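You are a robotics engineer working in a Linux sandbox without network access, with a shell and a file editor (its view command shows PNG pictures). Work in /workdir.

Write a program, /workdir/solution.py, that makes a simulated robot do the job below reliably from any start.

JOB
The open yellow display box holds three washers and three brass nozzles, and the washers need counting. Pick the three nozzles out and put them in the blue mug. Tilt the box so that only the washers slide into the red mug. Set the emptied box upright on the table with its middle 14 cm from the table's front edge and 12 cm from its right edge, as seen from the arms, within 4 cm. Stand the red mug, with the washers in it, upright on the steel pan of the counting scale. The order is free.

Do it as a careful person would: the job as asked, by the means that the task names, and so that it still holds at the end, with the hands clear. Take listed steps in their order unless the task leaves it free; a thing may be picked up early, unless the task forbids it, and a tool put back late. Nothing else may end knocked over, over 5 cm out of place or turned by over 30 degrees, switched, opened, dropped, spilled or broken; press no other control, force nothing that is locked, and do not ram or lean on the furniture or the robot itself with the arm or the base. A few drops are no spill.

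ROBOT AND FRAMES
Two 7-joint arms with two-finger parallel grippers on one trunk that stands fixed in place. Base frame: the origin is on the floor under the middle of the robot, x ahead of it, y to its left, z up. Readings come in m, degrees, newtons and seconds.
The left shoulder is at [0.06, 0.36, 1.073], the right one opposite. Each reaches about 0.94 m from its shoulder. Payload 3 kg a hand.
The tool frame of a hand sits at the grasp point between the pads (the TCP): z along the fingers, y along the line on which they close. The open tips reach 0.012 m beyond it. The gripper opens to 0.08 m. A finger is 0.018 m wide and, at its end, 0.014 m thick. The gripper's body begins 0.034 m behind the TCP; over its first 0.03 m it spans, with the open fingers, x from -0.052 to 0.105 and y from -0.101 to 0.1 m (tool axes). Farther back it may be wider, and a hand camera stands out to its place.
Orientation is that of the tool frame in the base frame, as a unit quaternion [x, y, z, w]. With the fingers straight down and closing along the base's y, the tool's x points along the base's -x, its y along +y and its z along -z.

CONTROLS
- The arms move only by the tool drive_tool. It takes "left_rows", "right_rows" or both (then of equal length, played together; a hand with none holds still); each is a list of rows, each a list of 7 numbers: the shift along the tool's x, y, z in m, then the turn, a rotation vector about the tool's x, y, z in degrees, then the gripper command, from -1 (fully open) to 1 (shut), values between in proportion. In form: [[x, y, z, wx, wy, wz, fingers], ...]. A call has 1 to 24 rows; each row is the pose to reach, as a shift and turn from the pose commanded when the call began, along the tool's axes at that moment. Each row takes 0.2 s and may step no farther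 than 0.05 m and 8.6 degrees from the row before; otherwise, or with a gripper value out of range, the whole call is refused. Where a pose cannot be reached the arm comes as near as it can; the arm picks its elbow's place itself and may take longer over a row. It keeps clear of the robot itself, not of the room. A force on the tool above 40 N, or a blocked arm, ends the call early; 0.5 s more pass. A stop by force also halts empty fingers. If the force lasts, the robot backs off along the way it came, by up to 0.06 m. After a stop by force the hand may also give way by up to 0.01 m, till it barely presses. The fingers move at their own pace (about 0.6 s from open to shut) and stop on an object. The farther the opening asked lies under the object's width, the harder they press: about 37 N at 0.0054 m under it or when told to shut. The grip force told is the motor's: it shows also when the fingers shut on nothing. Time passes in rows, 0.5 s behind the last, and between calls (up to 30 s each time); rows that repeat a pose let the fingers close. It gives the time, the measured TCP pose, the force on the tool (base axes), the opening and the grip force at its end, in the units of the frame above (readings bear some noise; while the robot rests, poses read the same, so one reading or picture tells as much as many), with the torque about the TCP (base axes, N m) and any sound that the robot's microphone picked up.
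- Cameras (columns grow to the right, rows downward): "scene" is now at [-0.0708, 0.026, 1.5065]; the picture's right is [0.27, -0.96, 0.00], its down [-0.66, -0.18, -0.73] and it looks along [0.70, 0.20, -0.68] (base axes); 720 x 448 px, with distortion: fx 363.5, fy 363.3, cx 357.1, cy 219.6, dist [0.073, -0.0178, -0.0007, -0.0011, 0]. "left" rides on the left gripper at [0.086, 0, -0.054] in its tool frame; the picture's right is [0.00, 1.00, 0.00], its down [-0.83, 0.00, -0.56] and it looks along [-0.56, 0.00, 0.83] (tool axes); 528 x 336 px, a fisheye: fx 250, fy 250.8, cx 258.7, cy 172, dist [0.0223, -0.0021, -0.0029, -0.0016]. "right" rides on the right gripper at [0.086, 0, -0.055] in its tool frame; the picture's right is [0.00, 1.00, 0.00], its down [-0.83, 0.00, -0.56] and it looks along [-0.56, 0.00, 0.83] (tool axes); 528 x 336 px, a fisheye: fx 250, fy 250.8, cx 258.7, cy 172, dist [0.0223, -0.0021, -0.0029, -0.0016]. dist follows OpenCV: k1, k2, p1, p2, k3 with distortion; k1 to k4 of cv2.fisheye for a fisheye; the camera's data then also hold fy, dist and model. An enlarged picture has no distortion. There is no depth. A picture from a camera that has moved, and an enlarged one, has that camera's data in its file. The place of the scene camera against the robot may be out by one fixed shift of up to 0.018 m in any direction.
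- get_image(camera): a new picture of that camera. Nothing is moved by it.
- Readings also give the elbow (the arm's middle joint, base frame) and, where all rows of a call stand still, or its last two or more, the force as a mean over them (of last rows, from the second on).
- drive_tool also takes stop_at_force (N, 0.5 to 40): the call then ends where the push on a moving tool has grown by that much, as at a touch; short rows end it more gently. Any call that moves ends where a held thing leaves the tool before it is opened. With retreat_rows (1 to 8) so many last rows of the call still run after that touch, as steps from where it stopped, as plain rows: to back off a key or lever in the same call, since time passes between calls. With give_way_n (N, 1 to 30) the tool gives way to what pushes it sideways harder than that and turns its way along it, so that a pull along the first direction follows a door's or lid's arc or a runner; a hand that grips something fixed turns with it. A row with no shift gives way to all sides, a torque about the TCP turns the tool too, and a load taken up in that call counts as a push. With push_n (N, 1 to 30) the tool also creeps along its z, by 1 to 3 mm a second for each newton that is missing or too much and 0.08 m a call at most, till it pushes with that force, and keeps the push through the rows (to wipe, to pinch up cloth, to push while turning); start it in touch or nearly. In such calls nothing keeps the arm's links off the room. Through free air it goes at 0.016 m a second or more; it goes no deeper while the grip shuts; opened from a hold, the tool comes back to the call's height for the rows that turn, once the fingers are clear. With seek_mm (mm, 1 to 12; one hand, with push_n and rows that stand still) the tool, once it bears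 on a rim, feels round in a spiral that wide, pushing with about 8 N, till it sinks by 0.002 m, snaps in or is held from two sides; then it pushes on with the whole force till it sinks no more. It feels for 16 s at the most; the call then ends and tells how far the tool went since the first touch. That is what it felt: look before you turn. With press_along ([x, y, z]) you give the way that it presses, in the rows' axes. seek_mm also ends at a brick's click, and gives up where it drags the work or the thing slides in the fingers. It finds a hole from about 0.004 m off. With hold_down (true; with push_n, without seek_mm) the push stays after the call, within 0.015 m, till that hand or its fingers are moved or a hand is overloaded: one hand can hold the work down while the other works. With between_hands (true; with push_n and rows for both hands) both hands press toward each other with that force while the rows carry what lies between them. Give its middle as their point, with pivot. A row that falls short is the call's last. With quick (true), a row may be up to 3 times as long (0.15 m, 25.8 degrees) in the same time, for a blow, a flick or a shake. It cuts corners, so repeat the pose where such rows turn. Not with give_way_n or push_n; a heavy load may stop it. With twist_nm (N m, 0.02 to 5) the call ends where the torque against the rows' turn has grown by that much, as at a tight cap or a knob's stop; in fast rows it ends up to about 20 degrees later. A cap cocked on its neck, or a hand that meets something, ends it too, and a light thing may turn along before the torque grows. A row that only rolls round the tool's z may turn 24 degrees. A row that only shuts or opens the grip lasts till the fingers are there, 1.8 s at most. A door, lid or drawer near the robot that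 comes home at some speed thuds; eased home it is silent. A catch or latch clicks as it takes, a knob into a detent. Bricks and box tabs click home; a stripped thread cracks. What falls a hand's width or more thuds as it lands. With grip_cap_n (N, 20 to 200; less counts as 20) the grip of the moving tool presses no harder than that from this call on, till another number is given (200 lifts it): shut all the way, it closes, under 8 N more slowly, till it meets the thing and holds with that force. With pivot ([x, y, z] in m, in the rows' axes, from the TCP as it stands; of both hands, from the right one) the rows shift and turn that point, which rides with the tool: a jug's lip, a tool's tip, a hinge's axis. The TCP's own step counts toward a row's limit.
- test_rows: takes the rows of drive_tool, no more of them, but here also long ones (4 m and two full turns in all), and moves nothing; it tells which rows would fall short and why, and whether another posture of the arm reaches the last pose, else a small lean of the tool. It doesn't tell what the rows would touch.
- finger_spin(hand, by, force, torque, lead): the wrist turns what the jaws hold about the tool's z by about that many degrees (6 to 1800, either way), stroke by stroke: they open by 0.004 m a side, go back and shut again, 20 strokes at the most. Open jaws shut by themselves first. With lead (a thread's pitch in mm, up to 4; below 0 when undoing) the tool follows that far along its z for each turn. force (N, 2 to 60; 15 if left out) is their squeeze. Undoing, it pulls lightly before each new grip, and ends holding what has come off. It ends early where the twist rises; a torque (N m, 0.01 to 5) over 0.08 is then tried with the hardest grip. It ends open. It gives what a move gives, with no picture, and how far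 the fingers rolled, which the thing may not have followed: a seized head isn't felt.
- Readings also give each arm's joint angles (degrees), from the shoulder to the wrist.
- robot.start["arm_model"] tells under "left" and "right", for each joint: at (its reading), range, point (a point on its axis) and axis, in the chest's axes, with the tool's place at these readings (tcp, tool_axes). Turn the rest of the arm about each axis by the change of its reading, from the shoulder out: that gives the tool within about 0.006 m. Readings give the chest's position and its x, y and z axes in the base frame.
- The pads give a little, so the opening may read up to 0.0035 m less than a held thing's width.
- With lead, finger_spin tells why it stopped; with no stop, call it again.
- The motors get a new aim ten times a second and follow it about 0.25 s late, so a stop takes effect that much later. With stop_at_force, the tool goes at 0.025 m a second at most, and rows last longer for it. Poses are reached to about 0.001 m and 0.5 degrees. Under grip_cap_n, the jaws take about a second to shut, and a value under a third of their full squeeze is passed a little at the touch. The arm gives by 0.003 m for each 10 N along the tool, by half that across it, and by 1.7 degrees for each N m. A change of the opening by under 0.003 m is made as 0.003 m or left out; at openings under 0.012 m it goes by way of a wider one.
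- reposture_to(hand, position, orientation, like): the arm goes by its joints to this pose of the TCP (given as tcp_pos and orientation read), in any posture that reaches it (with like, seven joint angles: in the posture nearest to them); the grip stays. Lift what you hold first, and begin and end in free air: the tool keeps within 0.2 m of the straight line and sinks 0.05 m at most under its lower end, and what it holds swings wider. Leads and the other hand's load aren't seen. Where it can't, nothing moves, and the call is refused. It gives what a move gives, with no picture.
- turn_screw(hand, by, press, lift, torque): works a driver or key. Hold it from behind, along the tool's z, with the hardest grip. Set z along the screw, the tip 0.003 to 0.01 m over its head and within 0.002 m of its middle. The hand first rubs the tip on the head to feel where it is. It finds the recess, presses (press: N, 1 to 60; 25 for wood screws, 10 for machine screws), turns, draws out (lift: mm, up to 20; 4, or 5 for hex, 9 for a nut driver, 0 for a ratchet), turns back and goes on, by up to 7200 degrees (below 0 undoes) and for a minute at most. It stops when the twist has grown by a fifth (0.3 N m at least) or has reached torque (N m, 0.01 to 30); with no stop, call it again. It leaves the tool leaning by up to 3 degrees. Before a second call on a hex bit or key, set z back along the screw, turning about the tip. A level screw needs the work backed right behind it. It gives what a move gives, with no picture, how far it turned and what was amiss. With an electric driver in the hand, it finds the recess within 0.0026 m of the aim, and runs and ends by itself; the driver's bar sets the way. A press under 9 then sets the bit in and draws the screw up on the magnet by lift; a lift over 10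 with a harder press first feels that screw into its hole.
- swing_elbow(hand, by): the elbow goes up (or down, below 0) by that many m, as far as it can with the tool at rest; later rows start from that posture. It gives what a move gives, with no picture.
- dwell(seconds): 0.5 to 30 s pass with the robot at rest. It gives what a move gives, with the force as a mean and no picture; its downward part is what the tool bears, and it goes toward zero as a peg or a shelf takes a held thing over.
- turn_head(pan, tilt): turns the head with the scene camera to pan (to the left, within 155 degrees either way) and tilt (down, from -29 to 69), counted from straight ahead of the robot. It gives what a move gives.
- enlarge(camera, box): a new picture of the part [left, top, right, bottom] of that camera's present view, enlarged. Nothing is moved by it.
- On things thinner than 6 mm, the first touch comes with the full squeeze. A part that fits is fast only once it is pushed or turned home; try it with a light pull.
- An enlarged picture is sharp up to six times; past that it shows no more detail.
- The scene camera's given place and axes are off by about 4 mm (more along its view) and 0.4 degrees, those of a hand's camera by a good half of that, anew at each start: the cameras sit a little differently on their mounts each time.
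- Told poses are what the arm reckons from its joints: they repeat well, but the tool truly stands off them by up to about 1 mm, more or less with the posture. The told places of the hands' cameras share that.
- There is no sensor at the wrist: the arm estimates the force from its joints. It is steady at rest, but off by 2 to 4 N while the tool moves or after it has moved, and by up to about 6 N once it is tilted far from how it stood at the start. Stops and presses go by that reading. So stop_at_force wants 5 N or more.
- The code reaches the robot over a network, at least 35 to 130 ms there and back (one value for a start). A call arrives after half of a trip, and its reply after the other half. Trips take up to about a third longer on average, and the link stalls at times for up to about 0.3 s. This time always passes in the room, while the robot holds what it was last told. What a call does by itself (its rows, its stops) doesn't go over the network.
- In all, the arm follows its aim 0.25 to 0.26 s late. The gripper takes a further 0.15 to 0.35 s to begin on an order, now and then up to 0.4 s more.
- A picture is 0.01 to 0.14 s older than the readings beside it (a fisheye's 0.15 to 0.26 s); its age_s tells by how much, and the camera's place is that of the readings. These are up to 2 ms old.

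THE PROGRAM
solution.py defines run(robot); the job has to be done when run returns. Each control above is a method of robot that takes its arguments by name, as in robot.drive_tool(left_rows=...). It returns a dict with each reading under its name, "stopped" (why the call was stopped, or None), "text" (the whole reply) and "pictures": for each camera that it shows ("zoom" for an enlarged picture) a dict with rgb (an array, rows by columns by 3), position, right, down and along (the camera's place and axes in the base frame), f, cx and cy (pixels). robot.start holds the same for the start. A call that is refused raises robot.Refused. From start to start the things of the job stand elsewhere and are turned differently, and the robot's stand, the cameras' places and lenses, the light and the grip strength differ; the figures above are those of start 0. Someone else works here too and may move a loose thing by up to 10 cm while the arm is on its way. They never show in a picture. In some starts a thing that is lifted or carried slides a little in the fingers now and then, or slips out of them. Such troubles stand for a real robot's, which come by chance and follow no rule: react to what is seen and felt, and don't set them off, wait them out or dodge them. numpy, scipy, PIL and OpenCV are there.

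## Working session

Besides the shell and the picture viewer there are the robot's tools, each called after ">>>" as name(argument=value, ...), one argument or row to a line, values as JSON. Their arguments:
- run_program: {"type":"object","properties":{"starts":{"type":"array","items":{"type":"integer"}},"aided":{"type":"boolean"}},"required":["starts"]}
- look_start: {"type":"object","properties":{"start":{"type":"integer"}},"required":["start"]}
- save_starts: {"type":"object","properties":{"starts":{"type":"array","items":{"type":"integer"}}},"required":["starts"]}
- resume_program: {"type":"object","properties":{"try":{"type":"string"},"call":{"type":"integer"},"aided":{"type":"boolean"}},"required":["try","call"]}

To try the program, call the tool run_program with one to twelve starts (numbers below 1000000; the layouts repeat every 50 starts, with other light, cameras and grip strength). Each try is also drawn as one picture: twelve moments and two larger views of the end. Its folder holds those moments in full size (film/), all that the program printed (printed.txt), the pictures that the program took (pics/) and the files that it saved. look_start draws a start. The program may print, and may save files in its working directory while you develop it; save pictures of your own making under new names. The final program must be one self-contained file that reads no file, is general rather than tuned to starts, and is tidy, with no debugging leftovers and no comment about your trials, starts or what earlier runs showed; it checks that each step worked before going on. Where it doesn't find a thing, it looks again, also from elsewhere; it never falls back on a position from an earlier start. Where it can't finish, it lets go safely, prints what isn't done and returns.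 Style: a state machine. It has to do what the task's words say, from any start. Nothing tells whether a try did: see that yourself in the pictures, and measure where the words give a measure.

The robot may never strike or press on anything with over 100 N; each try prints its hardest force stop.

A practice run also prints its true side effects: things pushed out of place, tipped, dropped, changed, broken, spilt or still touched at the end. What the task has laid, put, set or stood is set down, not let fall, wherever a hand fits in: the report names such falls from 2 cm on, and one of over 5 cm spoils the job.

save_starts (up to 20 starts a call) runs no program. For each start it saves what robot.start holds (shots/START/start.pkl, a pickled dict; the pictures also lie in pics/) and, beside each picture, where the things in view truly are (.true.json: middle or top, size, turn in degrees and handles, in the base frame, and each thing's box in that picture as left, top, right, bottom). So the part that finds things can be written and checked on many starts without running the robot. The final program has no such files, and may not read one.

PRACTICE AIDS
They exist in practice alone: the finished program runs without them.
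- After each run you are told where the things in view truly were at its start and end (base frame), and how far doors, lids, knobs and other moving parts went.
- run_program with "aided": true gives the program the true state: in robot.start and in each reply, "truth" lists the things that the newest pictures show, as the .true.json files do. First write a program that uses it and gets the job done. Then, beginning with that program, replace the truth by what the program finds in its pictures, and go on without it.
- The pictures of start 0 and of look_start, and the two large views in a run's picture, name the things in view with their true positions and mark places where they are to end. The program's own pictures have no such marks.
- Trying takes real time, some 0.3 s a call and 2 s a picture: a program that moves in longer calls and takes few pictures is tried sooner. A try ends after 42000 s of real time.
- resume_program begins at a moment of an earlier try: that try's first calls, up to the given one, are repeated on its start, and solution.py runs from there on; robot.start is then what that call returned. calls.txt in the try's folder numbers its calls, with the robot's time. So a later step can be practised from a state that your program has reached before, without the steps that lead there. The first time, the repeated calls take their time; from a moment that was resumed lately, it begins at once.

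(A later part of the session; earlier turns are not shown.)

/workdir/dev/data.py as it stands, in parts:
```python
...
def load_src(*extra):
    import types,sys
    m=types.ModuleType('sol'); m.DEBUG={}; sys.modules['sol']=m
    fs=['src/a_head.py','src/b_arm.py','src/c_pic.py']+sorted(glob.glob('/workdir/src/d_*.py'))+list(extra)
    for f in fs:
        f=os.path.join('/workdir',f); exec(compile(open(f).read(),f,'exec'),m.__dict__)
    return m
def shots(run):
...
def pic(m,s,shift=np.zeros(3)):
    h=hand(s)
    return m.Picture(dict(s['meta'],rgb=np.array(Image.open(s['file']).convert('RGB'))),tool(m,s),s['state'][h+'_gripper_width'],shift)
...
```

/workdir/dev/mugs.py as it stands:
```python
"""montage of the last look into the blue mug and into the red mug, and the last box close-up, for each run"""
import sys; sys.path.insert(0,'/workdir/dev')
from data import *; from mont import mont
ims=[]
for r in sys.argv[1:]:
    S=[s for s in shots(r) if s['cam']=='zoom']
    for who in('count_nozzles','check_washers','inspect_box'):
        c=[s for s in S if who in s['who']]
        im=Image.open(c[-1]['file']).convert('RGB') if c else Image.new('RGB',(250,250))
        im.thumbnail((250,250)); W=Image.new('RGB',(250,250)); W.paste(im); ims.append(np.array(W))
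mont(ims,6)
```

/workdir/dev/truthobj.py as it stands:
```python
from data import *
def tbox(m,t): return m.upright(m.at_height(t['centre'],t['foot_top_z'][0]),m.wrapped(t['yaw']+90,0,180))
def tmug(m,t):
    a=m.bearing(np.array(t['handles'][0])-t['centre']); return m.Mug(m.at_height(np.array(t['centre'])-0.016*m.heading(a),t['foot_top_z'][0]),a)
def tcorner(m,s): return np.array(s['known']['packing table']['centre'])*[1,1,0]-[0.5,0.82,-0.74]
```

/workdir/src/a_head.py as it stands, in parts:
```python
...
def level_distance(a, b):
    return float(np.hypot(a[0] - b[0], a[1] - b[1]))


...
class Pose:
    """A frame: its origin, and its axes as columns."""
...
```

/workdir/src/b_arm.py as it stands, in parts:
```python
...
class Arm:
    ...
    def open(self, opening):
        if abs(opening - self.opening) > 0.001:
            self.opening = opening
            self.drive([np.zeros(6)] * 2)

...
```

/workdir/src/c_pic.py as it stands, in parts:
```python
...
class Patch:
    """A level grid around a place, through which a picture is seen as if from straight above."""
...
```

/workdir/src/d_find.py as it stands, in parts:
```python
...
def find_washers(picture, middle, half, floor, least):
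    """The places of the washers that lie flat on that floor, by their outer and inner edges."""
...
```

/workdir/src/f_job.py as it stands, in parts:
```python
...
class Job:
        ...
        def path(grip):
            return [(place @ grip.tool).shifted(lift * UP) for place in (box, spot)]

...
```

View /workdir/dev/m.png

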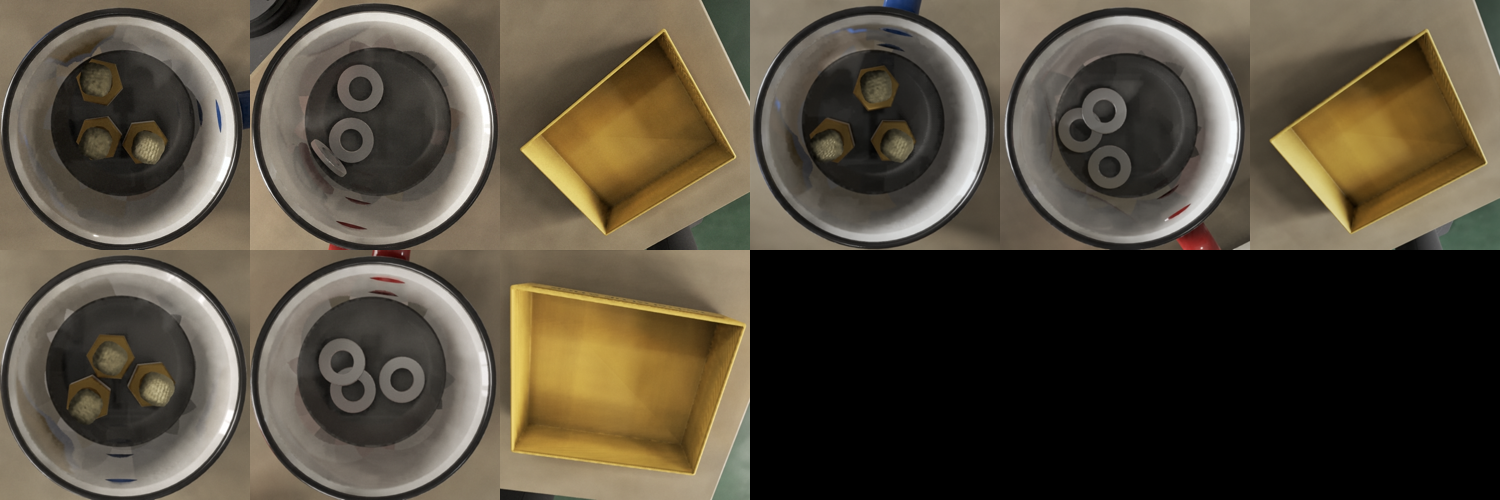

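>>> run_program(
  starts=[28,29,30,31,32,33],
)

```text
start 28: the program ran to its end; ended at 498 s after 203 calls; force stops 0; side effects: none; picture: runs/017_start28/film.png
truly, at the start (base frame, m): glue nozzle middle [0.725, -0.12, 0.766], turned 90.0 degrees; enamel mug middle [0.655, 0.39, 0.78], turned 9.0 degrees; glue nozzle middle [0.735, -0.16, 0.766], turned 90.0 degrees; glue nozzle middle [0.725, -0.2, 0.766], turned 90.0 degrees; display box middle [0.73, -0.16, 0.765], turned -90.0 degrees; enamel mug middle [0.417, 0.232, 0.78], turned -88.0 degrees; washer middle [0.765, -0.2, 0.745], turned 90.0 degrees; washer middle [0.695, -0.16, 0.745], turned 90.0 degrees; washer middle [0.765, -0.12, 0.745], turned 90.0 degrees; packing table middle [0.85, 0.52, 0.37], turned 90.0 degrees; scale pan top [0.825, 0.14, 0.82], turned -90.0 degrees; counting scale article dial middle [0.67, 0.245, 0.801], turned to 0.0 degrees (shut 0.0, open 120.0); counting scale tare button middle [0.654, 0.14, 0.796], slid to -0.0 (shut 0.0, open 0.004)
truly, at the end (base frame, m): glue nozzle middle [0.649, 0.403, 0.766], turned 115.0 degrees; enamel mug middle [0.654, 0.39, 0.78], turned 9.0 degrees; display box middle [0.494, -0.179, 0.765], turned -90.0 degrees; enamel mug middle [0.824, 0.154, 0.86], turned 74.0 degrees; packing table middle [0.85, 0.52, 0.37], turned 90.0 degrees; scale pan top [0.825, 0.14, 0.819], turned -90.0 degrees
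truly, parts that move: counting scale article dial turns from 0 (shut) to 120 (open) degrees: 0 at the start, 0 to 0 on the way, 0 at the end; counting scale tare button slides from 0 (shut) to 4 (open) mm: -0 at the start, -0 to -0 on the way, -0 at the end; counting scale power switch turns from 0 (shut) to 56 (open) degrees: -0 at the start, -0 to -0 on the way, -0 at the end; counting scale pan slides from 0 (shut) to 16 (open) mm: 1.5 at the start, 1.5 to 3.8 on the way, 2.3 at the end
   note 67 162.2 ['heard: thud', 'stopped in row 9 (left hand): the held thing left the tool; the commanded pose is now the measured one']
carry_nozzle: the left hand lost what it held
The job is done.

start 29: the program ran to its end; ended at 411 s after 172 calls; force stops 0; side effects: none; picture: runs/017_start29/film.png
truly, at the start (base frame, m): glue nozzle middle [0.725, -0.12, 0.766], turned 90.0 degrees; enamel mug middle [0.519, 0.27, 0.78], turned 178.0 degrees; glue nozzle middle [0.735, -0.16, 0.766], turned 90.0 degrees; glue nozzle middle [0.725, -0.2, 0.766], turned 90.0 degrees; display box middle [0.73, -0.16, 0.765], turned -90.0 degrees; enamel mug middle [0.499, 0.09, 0.78], turned -173.0 degrees; washer middle [0.765, -0.12, 0.745], turned 90.0 degrees; packing table middle [0.85, 0.52, 0.37], turned 90.0 degrees; scale pan top [0.825, 0.14, 0.82], turned -90.0 degrees; counting scale tare button middle [0.654, 0.14, 0.796], slid to -0.0 (shut 0.0, open 0.004); counting scale power switch middle [0.64, 0.025, 0.804], turned to -0.0 degrees (shut 0.0, open 56.0); counting scale article dial middle [0.67, 0.245, 0.801], turned to 0.0 degrees (shut 0.0, open 120.0); counting scale pan middle [0.825, 0.14, 0.819], slid to 0.0015 (shut 0.0,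 open 0.016)
truly, at the end (base frame, m): glue nozzle middle [0.546, 0.257, 0.766], turned 122.0 degrees; enamel mug middle [0.519, 0.27, 0.78], turned 177.0 degrees; glue nozzle middle [0.544, 0.278, 0.766], turned -120.0 degrees; display box middle [0.495, -0.18, 0.765], turned -90.0 degrees; enamel mug middle [0.816, 0.155, 0.86], turned 111.0 degrees; packing table middle [0.85, 0.52, 0.37], turned 90.0 degrees; scale pan top [0.825, 0.14, 0.819], turned -90.0 degrees
truly, parts that move: counting scale tare button slides from 0 (shut) to 4 (open) mm: -0 at the start, -0 to -0 on the way, -0 at the end; counting scale power switch turns from 0 (shut) to 56 (open) degrees: -0 at the start, -0 to -0 on the way, -0 at the end; counting scale article dial turns from 0 (shut) to 120 (open) degrees: 0 at the start, 0 to 0 on the way, 0 at the end; counting scale pan slides from 0 (shut) to 16 (open) mm: 1.5 at the start, 1.5 to 4.2 on the way, 2.3 at the end
The job is done.

start 30: the program ran to its end; ended at 410 s after 171 calls; force stops 0; side effects: none; picture: runs/017_start30/film.png
truly, at the start (base frame, m): glue nozzle middle [0.775, -0.17, 0.766], turned 90.0 degrees; enamel mug middle [0.617, 0.394, 0.78], turned 52.0 degrees; glue nozzle middle [0.785, -0.21, 0.766], turned 90.0 degrees; glue nozzle middle [0.775, -0.25, 0.766], turned 90.0 degrees; display box middle [0.78, -0.21, 0.765], turned -90.0 degrees; enamel mug middle [0.508, 0.112, 0.78], turned -52.0 degrees; washer middle [0.815, -0.25, 0.745], turned 90.0 degrees; washer middle [0.745, -0.21, 0.745], turned 90.0 degrees; washer middle [0.815, -0.17, 0.745], turned 90.0 degrees; packing table middle [0.9, 0.47, 0.37], turned 90.0 degrees; scale pan top [0.875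, 0.09, 0.82], turned -90.0 degrees; counting scale article dial middle [0.72, 0.195, 0.801], turned to 0.0 degrees (shut 0.0, open 120.0); counting scale tare button middle [0.704, 0.09, 0.796], slid to -0.0 (shut 0.0, open 0.004); counting scale power switch middle [0.69, -0.025, 0.804], turned to -0.0 degrees (shut 0.0, open 56.0)
truly, at the end (base frame, m): enamel mug middle [0.617, 0.394, 0.78], turned 52.0 degrees; glue nozzle middle [0.619, 0.392, 0.766], turned -123.0 degrees; display box middle [0.538, -0.207, 0.765], turned -91.0 degrees; enamel mug middle [0.857, 0.09, 0.86], turned -70.0 degrees; packing table middle [0.9, 0.47, 0.37], turned 90.0 degrees; scale pan top [0.875, 0.09, 0.819], turned -90.0 degrees
truly, parts that move: counting scale article dial turns from 0 (shut) to 120 (open) degrees: 0 at the start, 0 to 0 on the way, 0 at the end; counting scale tare button slides from 0 (shut) to 4 (open) mm: -0 at the start, -0 to -0 on the way, -0 at the end; counting scale power switch turns from 0 (shut) to 56 (open) degrees: -0 at the start, -0 to -0 on the way, -0 at the end; counting scale pan slides from 0 (shut) to 16 (open) mm: 1.5 at the start, 1.5 to 4 on the way, 2.3 at the end; bag sealer time dial turns from 0 (shut) to 140 (open) degrees: 0 at the start, 0 to 0 on the way, 0 at the end
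   note 128 307.4 ['heard: thud, thud']
   note 134 326.5 ['heard: thud', 'stopped in row 13 (left hand): the held thing left the tool; the commanded pose is now the measured one']
set_box_down: the left hand lost what it held
The job is done.

start 31: the program ran to its end; ended at 422 s after 171 calls; force stops 0; side effects: none; picture: runs/017_start31/film.png
truly, at the start (base frame, m): glue nozzle middle [0.725, -0.12, 0.766], turned 90.0 degrees; enamel mug middle [0.422, 0.285, 0.78], turned -150.0 degrees; glue nozzle middle [0.735, -0.16, 0.766], turned 90.0 degrees; glue nozzle middle [0.725, -0.2, 0.766], turned 90.0 degrees; display box middle [0.73, -0.16, 0.765], turned -90.0 degrees; enamel mug middle [0.526, 0.046, 0.78], turned -21.0 degrees; washer middle [0.765, -0.2, 0.745], turned 90.0 degrees; washer middle [0.695, -0.16, 0.745], turned 90.0 degrees; washer middle [0.765, -0.12, 0.745], turned 90.0 degrees; packing table middle [0.85, 0.52, 0.37], turned 90.0 degrees; scale pan top [0.825, 0.14, 0.82], turned -90.0 degrees; counting scale article dial middle [0.67, 0.245, 0.801], turned to 0.0 degrees (shut 0.0, open 120.0); counting scale tare button middle [0.654, 0.14, 0.796], slid to -0.0 (shut 0.0, open 0.004); counting scale power switch middle [0.64, 0.025, 0.804], turned to -0.0 degrees (shut 0.0, open 56.0)
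truly, at the end (base frame, m): enamel mug middle [0.422, 0.284, 0.78], turned -150.0 degrees; glue nozzle middle [0.448, 0.275, 0.766], turned 135.0 degrees; glue nozzle middle [0.444, 0.306, 0.766], turned -121.0 degrees; display box middle [0.485, -0.179, 0.765], turned -90.0 degrees; enamel mug middle [0.837, 0.136, 0.86], turned -33.0 degrees; packing table middle [0.85, 0.52, 0.37], turned 90.0 degrees; scale pan top [0.825, 0.14, 0.819], turned -90.0 degrees
truly, parts that move: counting scale article dial turns from 0 (shut) to 120 (open) degrees: 0 at the start, 0 to 0 on the way, 0 at the end; counting scale tare button slides from 0 (shut) to 4 (open) mm: -0 at the start, -0 to -0 on the way, -0 at the end; counting scale power switch turns from 0 (shut) to 56 (open) degrees: -0 at the start, -0 to -0 on the way, -0 at the end; counting scale pan slides from 0 (shut) to 16 (open) mm: 1.5 at the start, 1.5 to 3.8 on the way, 2.3 at the end
The job is done.

start 32: the program ran to its end; ended at 425 s after 174 calls; force stops 0; side effects: none; picture: runs/017_start32/film.png
truly, at the start (base frame, m): glue nozzle middle [0.775, -0.12, 0.766], turned 90.0 degrees; enamel mug middle [0.578, 0.4, 0.78], turned -174.0 degrees; glue nozzle middle [0.785, -0.16, 0.766], turned 90.0 degrees; glue nozzle middle [0.775, -0.2, 0.766], turned 90.0 degrees; display box middle [0.78, -0.16, 0.765], turned -90.0 degrees; enamel mug middle [0.446, 0.094, 0.78], turned 86.0 degrees; washer middle [0.815, -0.2, 0.745], turned 90.0 degrees; washer middle [0.815, -0.12, 0.745], turned 90.0 degrees; packing table middle [0.9, 0.52, 0.37], turned 90.0 degrees; scale pan top [0.875, 0.14, 0.82], turned -90.0 degrees; counting scale article dial middle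 [0.72, 0.245, 0.801], turned to 0.0 degrees (shut 0.0, open 120.0); counting scale tare button middle [0.704, 0.14, 0.796], slid to -0.0 (shut 0.0, open 0.004)
truly, at the end (base frame, m): enamel mug middle [0.578, 0.399, 0.78], turned -174.0 degrees; display box middle [0.538, -0.176, 0.765], turned -90.0 degrees; enamel mug middle [0.877, 0.162, 0.86], turned 44.0 degrees; packing table middle [0.9, 0.52, 0.37], turned 90.0 degrees; scale pan top [0.875, 0.14, 0.819], turned -90.0 degrees
truly, parts that move: counting scale article dial turns from 0 (shut) to 120 (open) degrees: 0 at the start, 0 to 0 on the way, 0 at the end; counting scale tare button slides from 0 (shut) to 4 (open) mm: -0 at the start, -0 to -0 on the way, -0 at the end; counting scale power switch turns from 0 (shut) to 56 (open) degrees: -0 at the start, -0 to -0 on the way, -0 at the end; counting scale pan slides from 0 (shut) to 16 (open) mm: 1.5 at the start, 1.5 to 4.4 on the way, 2.3 at the end; bag sealer time dial turns from 0 (shut) to 140 (open) degrees: 0 at the start, 0 to 0 on the way, 0 at the end
   note 128 308.0 ['heard: thud']
The job is done.

start 33: the program ran to its end; ended at 418 s after 173 calls; force stops 0; side effects: none; picture: runs/017_start33/film.png
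truly, at the start (base frame, m): glue nozzle middle [0.725, -0.17, 0.766], turned 90.0 degrees; enamel mug middle [0.454, 0.345, 0.78], turned 173.0 degrees; glue nozzle middle [0.735, -0.21, 0.766], turned 90.0 degrees; glue nozzle middle [0.725, -0.25, 0.766], turned 90.0 degrees; display box middle [0.73, -0.21, 0.765], turned -90.0 degrees; enamel mug middle [0.396, 0.041, 0.78], turned -99.0 degrees; washer middle [0.765, -0.25, 0.745], turned 90.0 degrees; washer middle [0.695, -0.21, 0.745], turned 90.0 degrees; washer middle [0.765, -0.17, 0.745], turned 90.0 degrees; packing table middle [0.85, 0.47, 0.37], turned 90.0 degrees; scale pan top [0.825, 0.09, 0.82], turned -90.0 degrees; counting scale article dial middle [0.67, 0.195, 0.801], turned to 0.0 degrees (shut 0.0, open 120.0); counting scale tare button middle [0.654, 0.09, 0.796], slid to -0.0 (shut 0.0, open 0.004); counting scale power switch middle [0.64, -0.025, 0.804], turned to -0.0 degrees (shut 0.0, open 56.0); counting scale pan middle [0.825, 0.09, 0.819], slid to 0.0015 (shut 0.0, open 0.016)
truly, at the end (base frame, m): enamel mug middle [0.454, 0.345, 0.78], turned 172.0 degrees; glue nozzle middle [0.476, 0.354, 0.766], turned -119.0 degrees; display box middle [0.496, -0.218, 0.765], turned -91.0 degrees; enamel mug middle [0.812, 0.088, 0.86], turned -148.0 degrees; packing table middle [0.85, 0.47, 0.37], turned 90.0 degrees; scale pan top [0.825, 0.09, 0.819], turned -90.0 degrees
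truly, parts that move: counting scale article dial turns from 0 (shut) to 120 (open) degrees: 0 at the start, 0 to 0 on the way, 0 at the end; counting scale tare button slides from 0 (shut) to 4 (open) mm: -0 at the start, -0 to -0 on the way, -0 at the end; counting scale power switch turns from 0 (shut) to 56 (open) degrees: -0 at the start, -0 to -0 on the way, -0 at the end; counting scale pan slides from 0 (shut) to 16 (open) mm: 1.5 at the start, 1.5 to 4 on the way, 2.3 at the end; bag sealer time dial turns from 0 (shut) to 140 (open) degrees: 0 at the start, 0 to 0 on the way, 0 at the end
   note 128 313.0 ['heard: thud']
   note 134 334.5 ['stopped in row 19 (left hand): the held thing left the tool; the commanded pose is now the measured one']
set_box_down: the left hand lost what it held
The job is done.
```

```bash
cd /workdir && for s in 28 30 33; do cat runs/017_start$s/states.txt; done; cat > dev/tr.py <<'E'
import sys; sys.path.insert(0,'/workdir/dev')
from truthobj import *
m=load_src()
L=pickle.load(open(sys.argv[1]+'/log.pkl','rb')); h=sys.argv[4] if len(sys.argv)>4 else 'left'
for i in range(int(sys.argv[2]),int(sys.argv[3])):
    e=L[i]
    if h+'_tcp_pos' in e:
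        T=m.Pose(np.array(e[h+'_tcp_pos']),m.Rotation.from_quat(e[h+'_orientation']).as_matrix())
        print(i,e['clock'],'/'.join(w for w in e['who'][1:5][::-1] if w not in('g','run')),T.point.round(3),T.axes[:,2].round(2),'w',e[h+'_gripper_width'],'f',e[h+'_finger_force'],e[h+'_contact_force'],len(e['kw'].get(h+'_rows',[])),'STOP' if e['stopped'] else '')
    else: print(i,e['call'])
    if 'belief' in e: print('   ',e['belief']['state'],{k:(v[0].round(3).tolist(),None if v[1] is None else round(float(v[1]))) for k,v in e['belief']['seen'].items() if k in('box','red mug')})
E
python dev/tr.py runs/017_start30 115 142; python dev/tr.py runs/017_start33 115 142; python dev/mugs.py runs/017_*
```

```text
2:survey 10:inspect_box=3 17:fetch_box 28:inspect_box=3 36:pick_nozzle 42:carry_nozzle 45:lower_nozzle 49:count_nozzles=1,0.10 53:inspect_box=2 60:pick_nozzle 66:carry_nozzle 68:recover 70:survey 70:count_nozzles=1,0.10 75:inspect_box=1 81:pick_nozzle 86:carry_nozzle 89:lower_nozzle 93:count_nozzles=2,0.20 98:inspect_box=0 104:seek_nozzle 117:pick_nozzle 122:carry_nozzle 125:lower_nozzle 129:count_nozzles=3,0.30 133:inspect_box=0 139:bring_box_to_mug 151:empty_box 159:set_box_down 168:inspect_box=0 175:check_washers 179:carry_mug 196:inspect_box=0
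2:survey 10:inspect_box=3 17:fetch_box 28:inspect_box=3 36:pick_nozzle 42:carry_nozzle 45:lower_nozzle 49:count_nozzles=1,0.10 53:inspect_box=2 60:pick_nozzle 66:carry_nozzle 69:lower_nozzle 73:count_nozzles=2,0.20 78:inspect_box=1 85:pick_nozzle 91:carry_nozzle 95:lower_nozzle 99:count_nozzles=3,0.30 103:inspect_box=0 110:bring_box_to_mug 122:empty_box 130:set_box_down 135:recover 137:survey 137:inspect_box=0 144:check_washers 148:carry_mug 164:inspect_box=0
2:survey 10:inspect_box=3 17:fetch_box 28:inspect_box=3 36:pick_nozzle 42:carry_nozzle 45:lower_nozzle 49:count_nozzles=1,0.10 53:inspect_box=2 60:pick_nozzle 66:carry_nozzle 69:lower_nozzle 73:count_nozzles=2,0.20 78:inspect_box=1 85:pick_nozzle 91:carry_nozzle 95:lower_nozzle 99:count_nozzles=3,0.30 103:inspect_box=0 110:bring_box_to_mug 122:empty_box 130:set_box_down 135:recover 137:survey 137:inspect_box=0 146:check_washers 150:carry_mug 166:inspect_box=0
115 get_image
116 275.7 take_box/move/follow/play [ 0.485 -0.134  0.824] [ 0.26  0.   -0.97] w 0.0255 f 0.2 [0.3, 0.7, 0.4] 3 
117 278.2 take/feel/<genexpr>/play [ 0.484 -0.133  0.78 ] [ 0.26 -0.01 -0.97] w 0.0255 f 0.0 [0.3, 0.9, 2.7] 4 
118 280.4 bring_box_to_mug/take_box/take/take [ 0.484 -0.133  0.78 ] [ 0.26 -0.   -0.97] w 0.0025 f 31.3 [0.2, 0.8, 2.8] 6 
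119 284.3 bring_box_to_mug/follow/play [ 0.494 -0.028  0.909] [ 0.14  0.11 -0.98] w 0.0025 f 32.2 [-0.1, -1.1, 0.8] 17 
120 288.2 bring_box_to_mug/follow/play [0.535 0.236 0.985] [ 0.13  0.58 -0.81] w 0.0025 f 31.6 [-1.4, -0.3, 1.2] 17 
121 291.8 bring_box_to_mug/follow/play [0.54  0.185 1.006] [ 0.16  0.92 -0.35] w 0.0025 f 32.3 [-1.2, -1.0, -0.4] 15 
    bring_box_to_mug {'box': ([0.514, -0.208, 0.74], 0), 'red mug': ([0.5, 0.124, 0.74], 305)}
122 293.5 empty_box/watch_red_mug/go_to_look/open [0.54  0.185 1.006] [ 0.16  0.92 -0.35] w 0.0025 f 32.0 [-1.1, -0.8, -0.4] 0 
123 296.7 go_to_look/go/follow/play [0.54  0.185 1.006] [ 0.16  0.92 -0.35] w 0.0025 f 32.0 [-1.1, -1.3, 0.2] 0 
124 299.8 go_to_look/go/follow/play [0.54  0.186 1.006] [ 0.16  0.92 -0.35] w 0.0025 f 31.9 [-1.1, -0.5, 0.8] 0 
125 get_image
126 enlarge
127 303.8 empty_box/follow/play [0.542 0.124 0.996] [0.15 0.99 0.  ] w 0.0025 f 31.5 [-1.0, -1.5, 0.0] 15 
128 307.4 empty_box/follow/play [0.543 0.065 0.973] [0.16 0.92 0.36] w 0.003 f 32.2 [-0.3, -1.0, 1.0] 15 
129 308.9  [0.543 0.065 0.973] [0.16 0.92 0.36] w 0.003 f 32.0 [-0.3, -1.0, 0.9] 0 
    empty_box {'box': ([0.514, -0.208, 0.74], 0), 'red mug': ([0.5, 0.124, 0.74], 305)}
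130 312.1 park/go/follow/play [0.543 0.065 0.973] [0.16 0.92 0.36] w 0.003 f 32.1 [-1.1, -0.2, -0.2] 0 
131 315.2 park/go/follow/play [0.543 0.065 0.973] [0.16 0.92 0.36] w 0.003 f 31.9 [-0.6, -0.6, 1.1] 0 
132 319.5 set_box_down/follow/play [0.537 0.259 0.991] [ 0.16  0.62 -0.77] w 0.003 f 32.0 [-1.0, -0.4, -0.1] 18 
133 323.6 set_box_down/follow/play [0.524 0.037 0.931] [ 0.09  0.22 -0.97] w 0.003 f 31.5 [0.1, 1.2, 0.4] 18 
134 326.5 set_box_down/follow/play [ 0.511 -0.144  0.88 ] [ 0.25  0.01 -0.97] w 0.0 f 24.9 [-0.7, 1.1, 1.1] 16 STOP
    set_box_down {'box': ([0.514, -0.208, 0.74], 0), 'red mug': ([0.5, 0.124, 0.74], 305)}
135 327.9 recover/release/open [ 0.511 -0.144  0.88 ] [ 0.25  0.01 -0.97] w 0.008 f 0.0 [-0.3, 0.3, 0.5] 2 
136 329.2 release/move/follow/play [ 0.511 -0.145  0.93 ] [ 0.25  0.01 -0.97] w 0.008 f 0.0 [-0.2, 0.9, 0.2] 4 
    survey {'box': ([0.514, -0.208, 0.74], 0), 'red mug': ([0.5, 0.124, 0.74], 305)}
137 331.0 look_at/aim/go_to_look/open [ 0.511 -0.145  0.93 ] [ 0.25  0.01 -0.97] w 0.0798 f 0.1 [-0.1, 1.0, 0.2] 2 
138 335.1 go_to_look/go/follow/play [ 0.517 -0.214  0.927] [-0.04  0.1  -0.99] w 0.0798 f 0.0 [0.1, -0.4, 1.2] 18 
139 get_image
140 enlarge
141 340.1 go_to_look/go/follow/play [ 0.531 -0.208  0.927] [ 0.11  0.02 -0.99] w 0.0798 f 0.1 [-0.6, 0.0, -0.3] 21 
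115 get_image
116 279.1 take_box/move/follow/play [ 0.409 -0.194  0.823] [-0.   -0.26 -0.97] w 0.026 f 0.0 [0.5, -1.4, 0.5] 3 
117 281.6 take/feel/<genexpr>/play [ 0.409 -0.195  0.779] [ 0.   -0.26 -0.97] w 0.026 f 0.1 [0.4, -0.6, 0.4] 4 
118 283.6 bring_box_to_mug/take_box/take/take [ 0.41  -0.196  0.779] [ 0.   -0.26 -0.97] w 0.0026 f 27.9 [0.4, -0.8, 0.5] 6 
119 288.2 bring_box_to_mug/follow/play [ 0.44  -0.075  0.91 ] [-0.17 -0.07 -0.98] w 0.0026 f 28.0 [0.5, -1.7, -1.1] 20 
120 292.8 bring_box_to_mug/follow/play [0.522 0.109 0.981] [ 0.23  0.51 -0.83] w 0.0026 f 27.6 [1.2, -1.3, 0.1] 20 
121 297.2 bring_box_to_mug/follow/play [0.449 0.088 1.006] [ 0.67  0.65 -0.35] w 0.0026 f 27.9 [-1.1, -2.7, 0.6] 19 
    bring_box_to_mug {'box': ([0.469, -0.239, 0.74], 0), 'red mug': ([0.399, 0.056, 0.74], 260)}
122 299.0 empty_box/watch_red_mug/go_to_look/open [0.449 0.088 1.006] [ 0.67  0.65 -0.35] w 0.0026 f 28.3 [-0.9, -2.8, 0.6] 0 
123 302.2 go_to_look/go/follow/play [0.449 0.088 1.006] [ 0.67  0.65 -0.35] w 0.0026 f 28.1 [-1.4, -1.9, 1.0] 0 
124 305.4 go_to_look/go/follow/play [0.449 0.088 1.006] [ 0.67  0.65 -0.35] w 0.0026 f 28.5 [-1.0, -2.2, 1.0] 0 
125 get_image
126 enlarge
127 309.4 empty_box/follow/play [0.398 0.055 0.997] [0.72 0.69 0.01] w 0.0026 f 28.4 [0.7, -1.2, 0.5] 15 
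128 313.0 empty_box/follow/play [0.35  0.022 0.973] [0.67 0.66 0.35] w 0.003 f 27.8 [-0.3, -0.3, -0.7] 15 
129 314.6  [0.35  0.022 0.973] [0.67 0.66 0.35] w 0.003 f 28.7 [-0.1, -0.4, -0.8] 0 
    empty_box {'box': ([0.469, -0.239, 0.74], 0), 'red mug': ([0.399, 0.056, 0.74], 260)}
130 317.8 park/go/follow/play [0.349 0.022 0.973] [0.67 0.66 0.35] w 0.003 f 28.6 [-0.8, -1.5, -1.2] 0 
131 321.0 park/go/follow/play [0.349 0.022 0.973] [0.67 0.66 0.35] w 0.003 f 27.8 [-1.0, -1.9, -1.1] 0 
132 325.7 set_box_down/follow/play [0.517 0.126 0.988] [ 0.38  0.51 -0.77] w 0.003 f 27.9 [-0.5, -0.9, -0.2] 20 
133 330.4 set_box_down/follow/play [0.492 0.012 0.935] [-0.19  0.16 -0.97] w 0.003 f 27.8 [0.9, -0.8, 0.1] 20 
134 334.5 set_box_down/follow/play [ 0.439 -0.183  0.877] [ 0.   -0.26 -0.97] w 0.0 f 21.2 [1.7, -1.0, -2.0] 20 STOP
    set_box_down {'box': ([0.469, -0.239, 0.74], 0), 'red mug': ([0.399, 0.056, 0.74], 260)}
135 335.7 recover/release/open [ 0.439 -0.182  0.877] [ 0.   -0.26 -0.97] w 0.008 f 0.1 [1.9, -1.0, -1.7] 2 
136 337.1 release/move/follow/play [ 0.438 -0.182  0.927] [ 0.   -0.26 -0.97] w 0.008 f 0.0 [0.1, -0.8, -0.1] 4 
    survey {'box': ([0.469, -0.239, 0.74], 0), 'red mug': ([0.399, 0.056, 0.74], 260)}
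137 338.9 look_at/aim/go_to_look/open [ 0.438 -0.182  0.927] [ 0.   -0.26 -0.97] w 0.08 f 0.1 [0.1, -1.0, 0.1] 2 
138 341.3 go_to_look/go/follow/play [ 0.471 -0.246  0.927] [-0.04  0.1  -0.99] w 0.08 f 0.0 [-0.6, -1.1, -0.7] 9 
139 get_image
140 342.7 go_to_look/go/follow/play [ 0.499 -0.224  0.928] [-0.04  0.1  -0.99] w 0.08 f 0.1 [-0.6, -1.5, -0.1] 3 
141 get_image
```

View /workdir/dev/m.png

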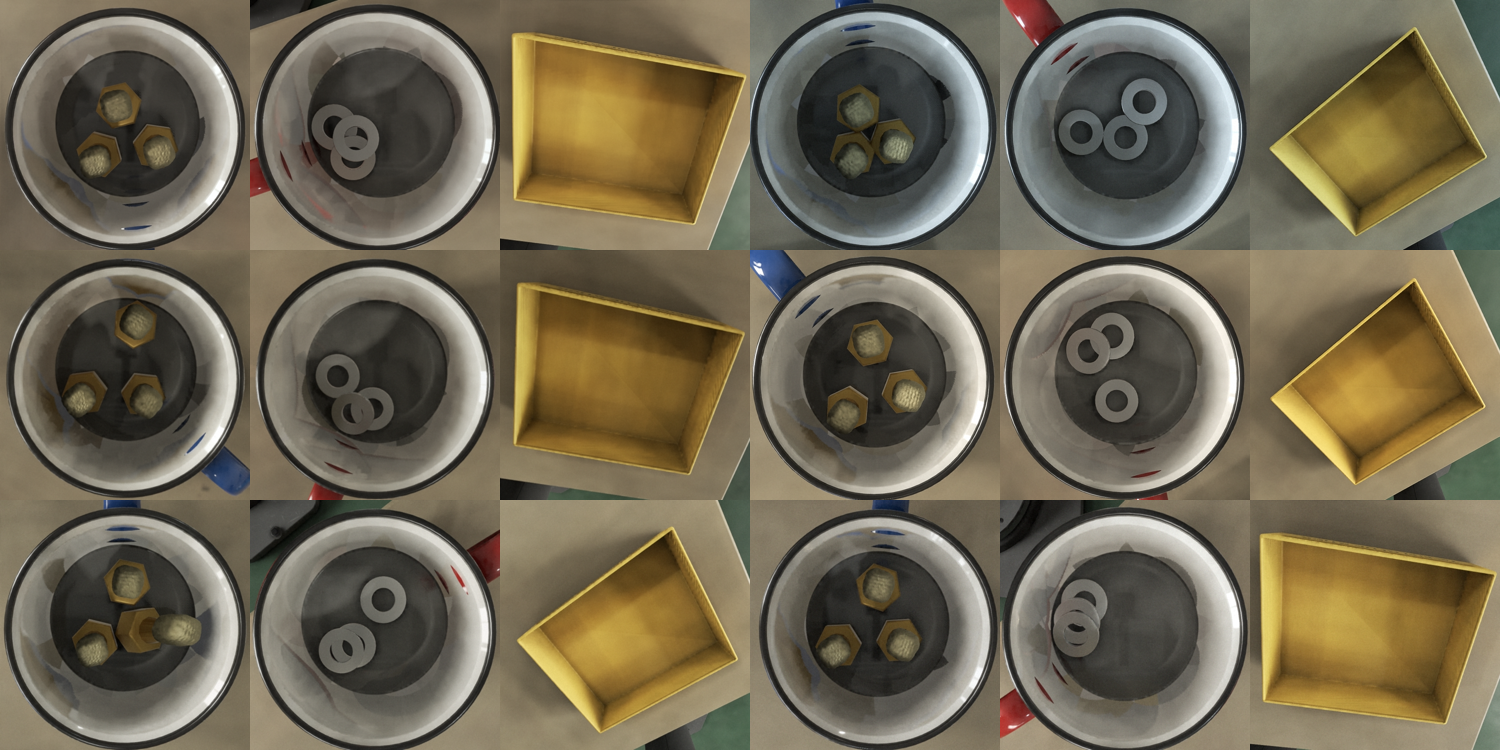

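View /workdir/runs/017_start30/film.png

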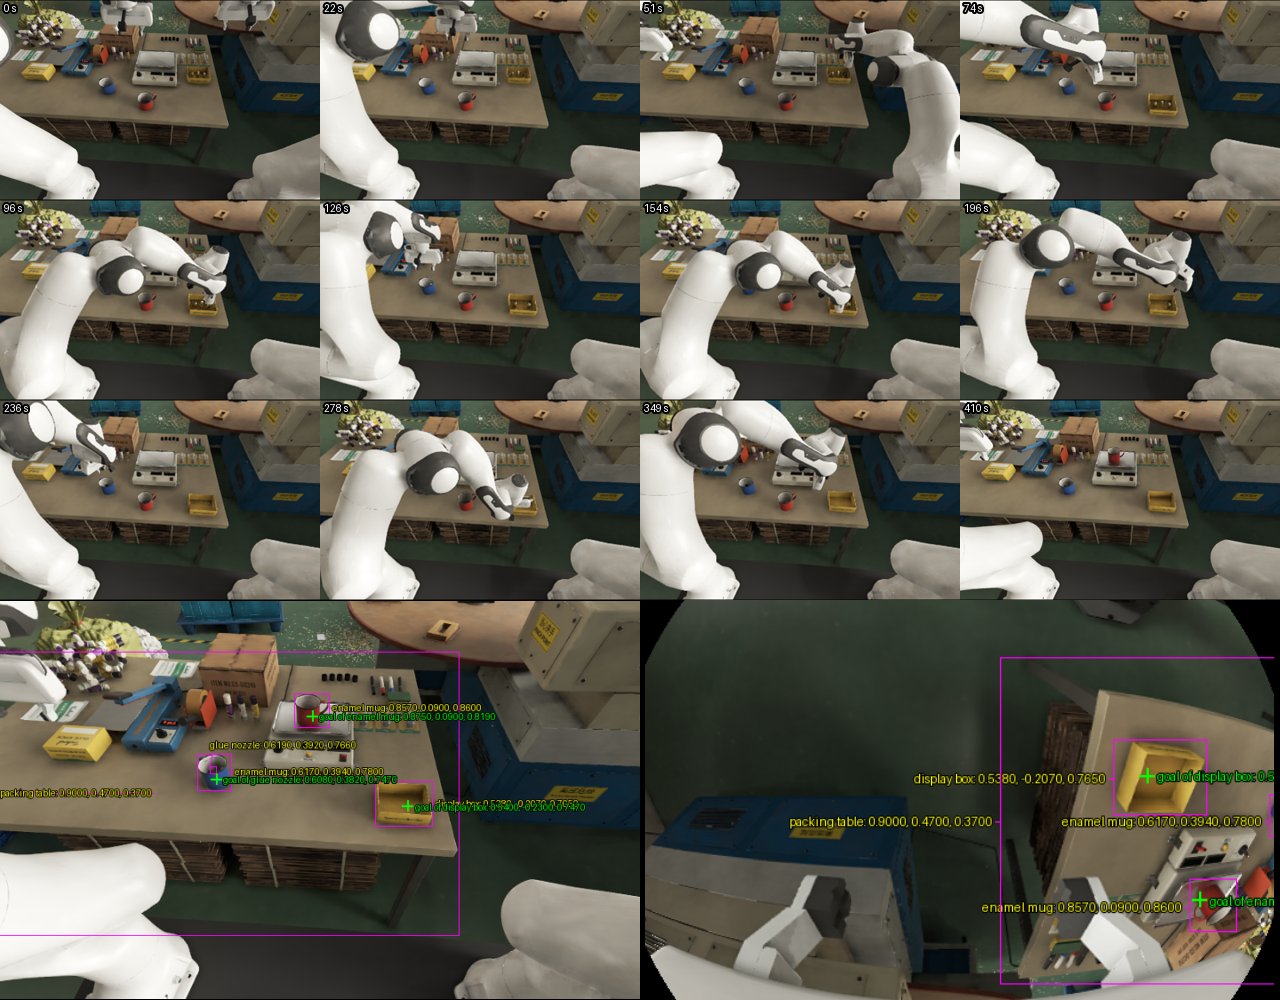

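```bash
cd /workdir && python - <<'E'
import pickle,glob
for r in sorted(glob.glob('runs/01[567]*')):
    L=pickle.load(open(r+'/log.pkl','rb'))
    print(r[5:],' '.join(f"{e['left_gripper_width']*1000:.1f}/{e['left_finger_force']:.0f}" for e in L if e['call']=='drive_tool' and 'left_rows' in e['kw'] and any(w in e['who'] for w in('empty_box','set_box_down','bring_box_to_mug')) and e['left_gripper_width']<0.01))
E
```

```text
015_start21 2.6/31 2.6/32 2.6/31 2.6/31 2.6/31 2.9/31 2.9/31 2.9/31 2.9/31 2.9/31 2.9/31
015_start22 2.7/20 2.7/20 2.7/20 2.7/20 2.7/20 2.7/20 3.0/20 3.0/20 3.0/19 3.0/20 3.0/20 3.0/20 3.0/20
015_start23 2.7/26 2.7/27 2.7/26 2.7/26 3.0/26 3.0/26 3.0/26 3.0/26 3.0/26
015_start24 2.4/43 2.4/42 2.4/43 2.4/43 2.4/43 3.0/43 3.0/43 3.0/43 3.0/43 3.0/43 3.0/43
015_start25 2.4/43 2.4/43 2.4/43 2.4/43 3.0/42 3.0/43 3.0/43 3.0/43 3.0/43
015_start26 
015_start27 2.4/39 2.4/39 2.4/39 2.4/39 2.4/39 3.2/40 3.2/39 3.2/39 3.2/39 3.2/38 3.2/39
016_start22 2.7/20 2.7/20 2.7/20 2.7/20 2.7/20 2.7/20 3.0/20 3.0/20 3.0/21 3.0/20 3.0/20 3.0/20 3.0/20
016_start25 2.4/43 2.4/43 2.4/43 2.4/42 3.0/43 3.0/43 3.0/43 3.0/43 3.0/43
016_start26 2.5/41 2.5/41 2.5/41 2.5/41 3.1/41 3.1/41 3.1/41 3.1/41 3.1/41
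017_start28 2.6/26 2.6/26 2.6/26 2.6/26 2.6/26 2.9/26 2.9/26 2.9/26 2.9/26 2.9/26 2.9/26
017_start29 2.5/38 2.5/39 2.5/39 2.5/39 3.0/39 3.0/38 3.0/40 3.0/39 3.0/39
017_start30 2.5/31 2.5/32 2.5/32 2.5/32 2.5/32 3.0/32 3.0/32 3.0/32 0.0/25
017_start31 2.5/26 2.5/26 2.5/26 2.5/26 2.5/26 3.1/26 3.1/26 3.1/26 3.1/26 3.1/26 3.1/26
017_start32 2.4/38 2.4/38 2.4/38 2.4/38 2.4/38 3.2/38 3.2/38 3.2/38 3.2/38 3.2/38 3.2/38
017_start33 2.6/28 2.6/28 2.6/28 2.6/28 2.6/28 3.0/28 3.0/28 3.0/28 0.0/21
```

```bash
cd /workdir && cat > dev/t_wcount.py <<'E'
import sys; sys.path.insert(0,'/workdir/dev')
from truthobj import *
m=load_src()
for r in sorted(glob.glob(sys.argv[1])):
    if not os.path.exists(r+'/log.pkl') or '014' in r: continue
    L=pickle.load(open(r+'/log.pkl','rb')); B=[e['belief'] for e in L if 'belief' in e]
    line=r[5:]
    for n in('box','red mug','blue mug'):
        prev=None
        for b in B:
            if n in b['seen']:
                p=b['seen'][n][0]
                if prev is not None and m.level_distance(p,prev)>.012 and b['state'] not in('fetch_box','set_box_down','carry_mug','put_box_on_mark'): line+=f" [{n} {b['state']} {m.level_distance(p,prev)*1000:.0f}]"
                prev=p
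    for s in shots(r):
        if s['cam']=='zoom' and 'check_washers' in s['who']:
            b=next(e['belief'] for e in L[s['i']:] if 'belief' in e); pt=b['seen']['red mug'][0]
            sc=[]; orig=m.Patch.best
            def best(self,*a):
                x=orig(self,*a); sc.append(round(x[1],2)); return x
            m.Patch.best=best
            m.find_washers(pic(m,s,b['shifts'][0]),pt,m.MUG_RADIUS,pt[2]+m.MUG_FLOOR,-1); m.Patch.best=orig
            line+=f' {sc}'
    print(line)
E
python dev/t_wcount.py 'runs/01[1-7]*' 2>&1 | grep -v Warn
```

```text
011_start0 [0.83, 0.43, 0.37, 0.3]
011_start1 [0.72, 0.69, 0.4, 0.21]
012_start2 [0.7, 0.57, 0.43, 0.41]
012_start3 [0.73, 0.68, 0.61, 0.26]
012_start4 [0.54, 0.39, 0.21, 0.2]
012_start5 [1.0, 0.76, 0.61, 0.21]
012_start6 [0.99, 0.97, 0.23, 0.21]
012_start7 [1.0, 0.8, 0.53, 0.25]
013_start10 [red mug check_washers 58] [0.97, 0.45, 0.32, 0.25] [0.68, 0.42, 0.32, 0.23]
013_start11
013_start8 [red mug bring_box_to_mug 85] [red mug empty_box 97] [0.75, 0.74, 0.17, 0.14] [0.77, 0.72, 0.16, 0.15]
013_start9 [red mug bring_box_to_mug 28] [red mug empty_box 27] [1.0, 0.87, 0.86, 0.2]
015_start21 [0.98, 0.68, 0.56, 0.22]
015_start22 [blue mug count_nozzles 18] [0.71, 0.44, 0.43, 0.36]
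015_start23 [1.0, 1.0, 0.96, 0.21]
015_start24 [0.92, 0.82, 0.21, 0.15]
015_start25 [blue mug count_nozzles 54] [0.9, 0.65, 0.37, 0.35]
015_start26
015_start27 [0.94, 0.7, 0.14, 0.11]
016_start22 [0.99, 0.9, 0.11, 0.1]
016_start25 [1.0, 0.85, 0.69, 0.26]
016_start26 [1.0, 0.85, 0.69, 0.24]
017_start28 [0.5, 0.46, 0.27, 0.25]
017_start29 [0.96, 0.88, 0.64, 0.17]
017_start30 [box inspect_box 24] [0.81, 0.47, 0.44, 0.33]
017_start31 [0.99, 0.75, 0.63, 0.27]
017_start32 [1.0, 0.57, 0.41, 0.29]
017_start33 [box inspect_box 36] [0.37, 0.35, 0.27, 0.27]
```

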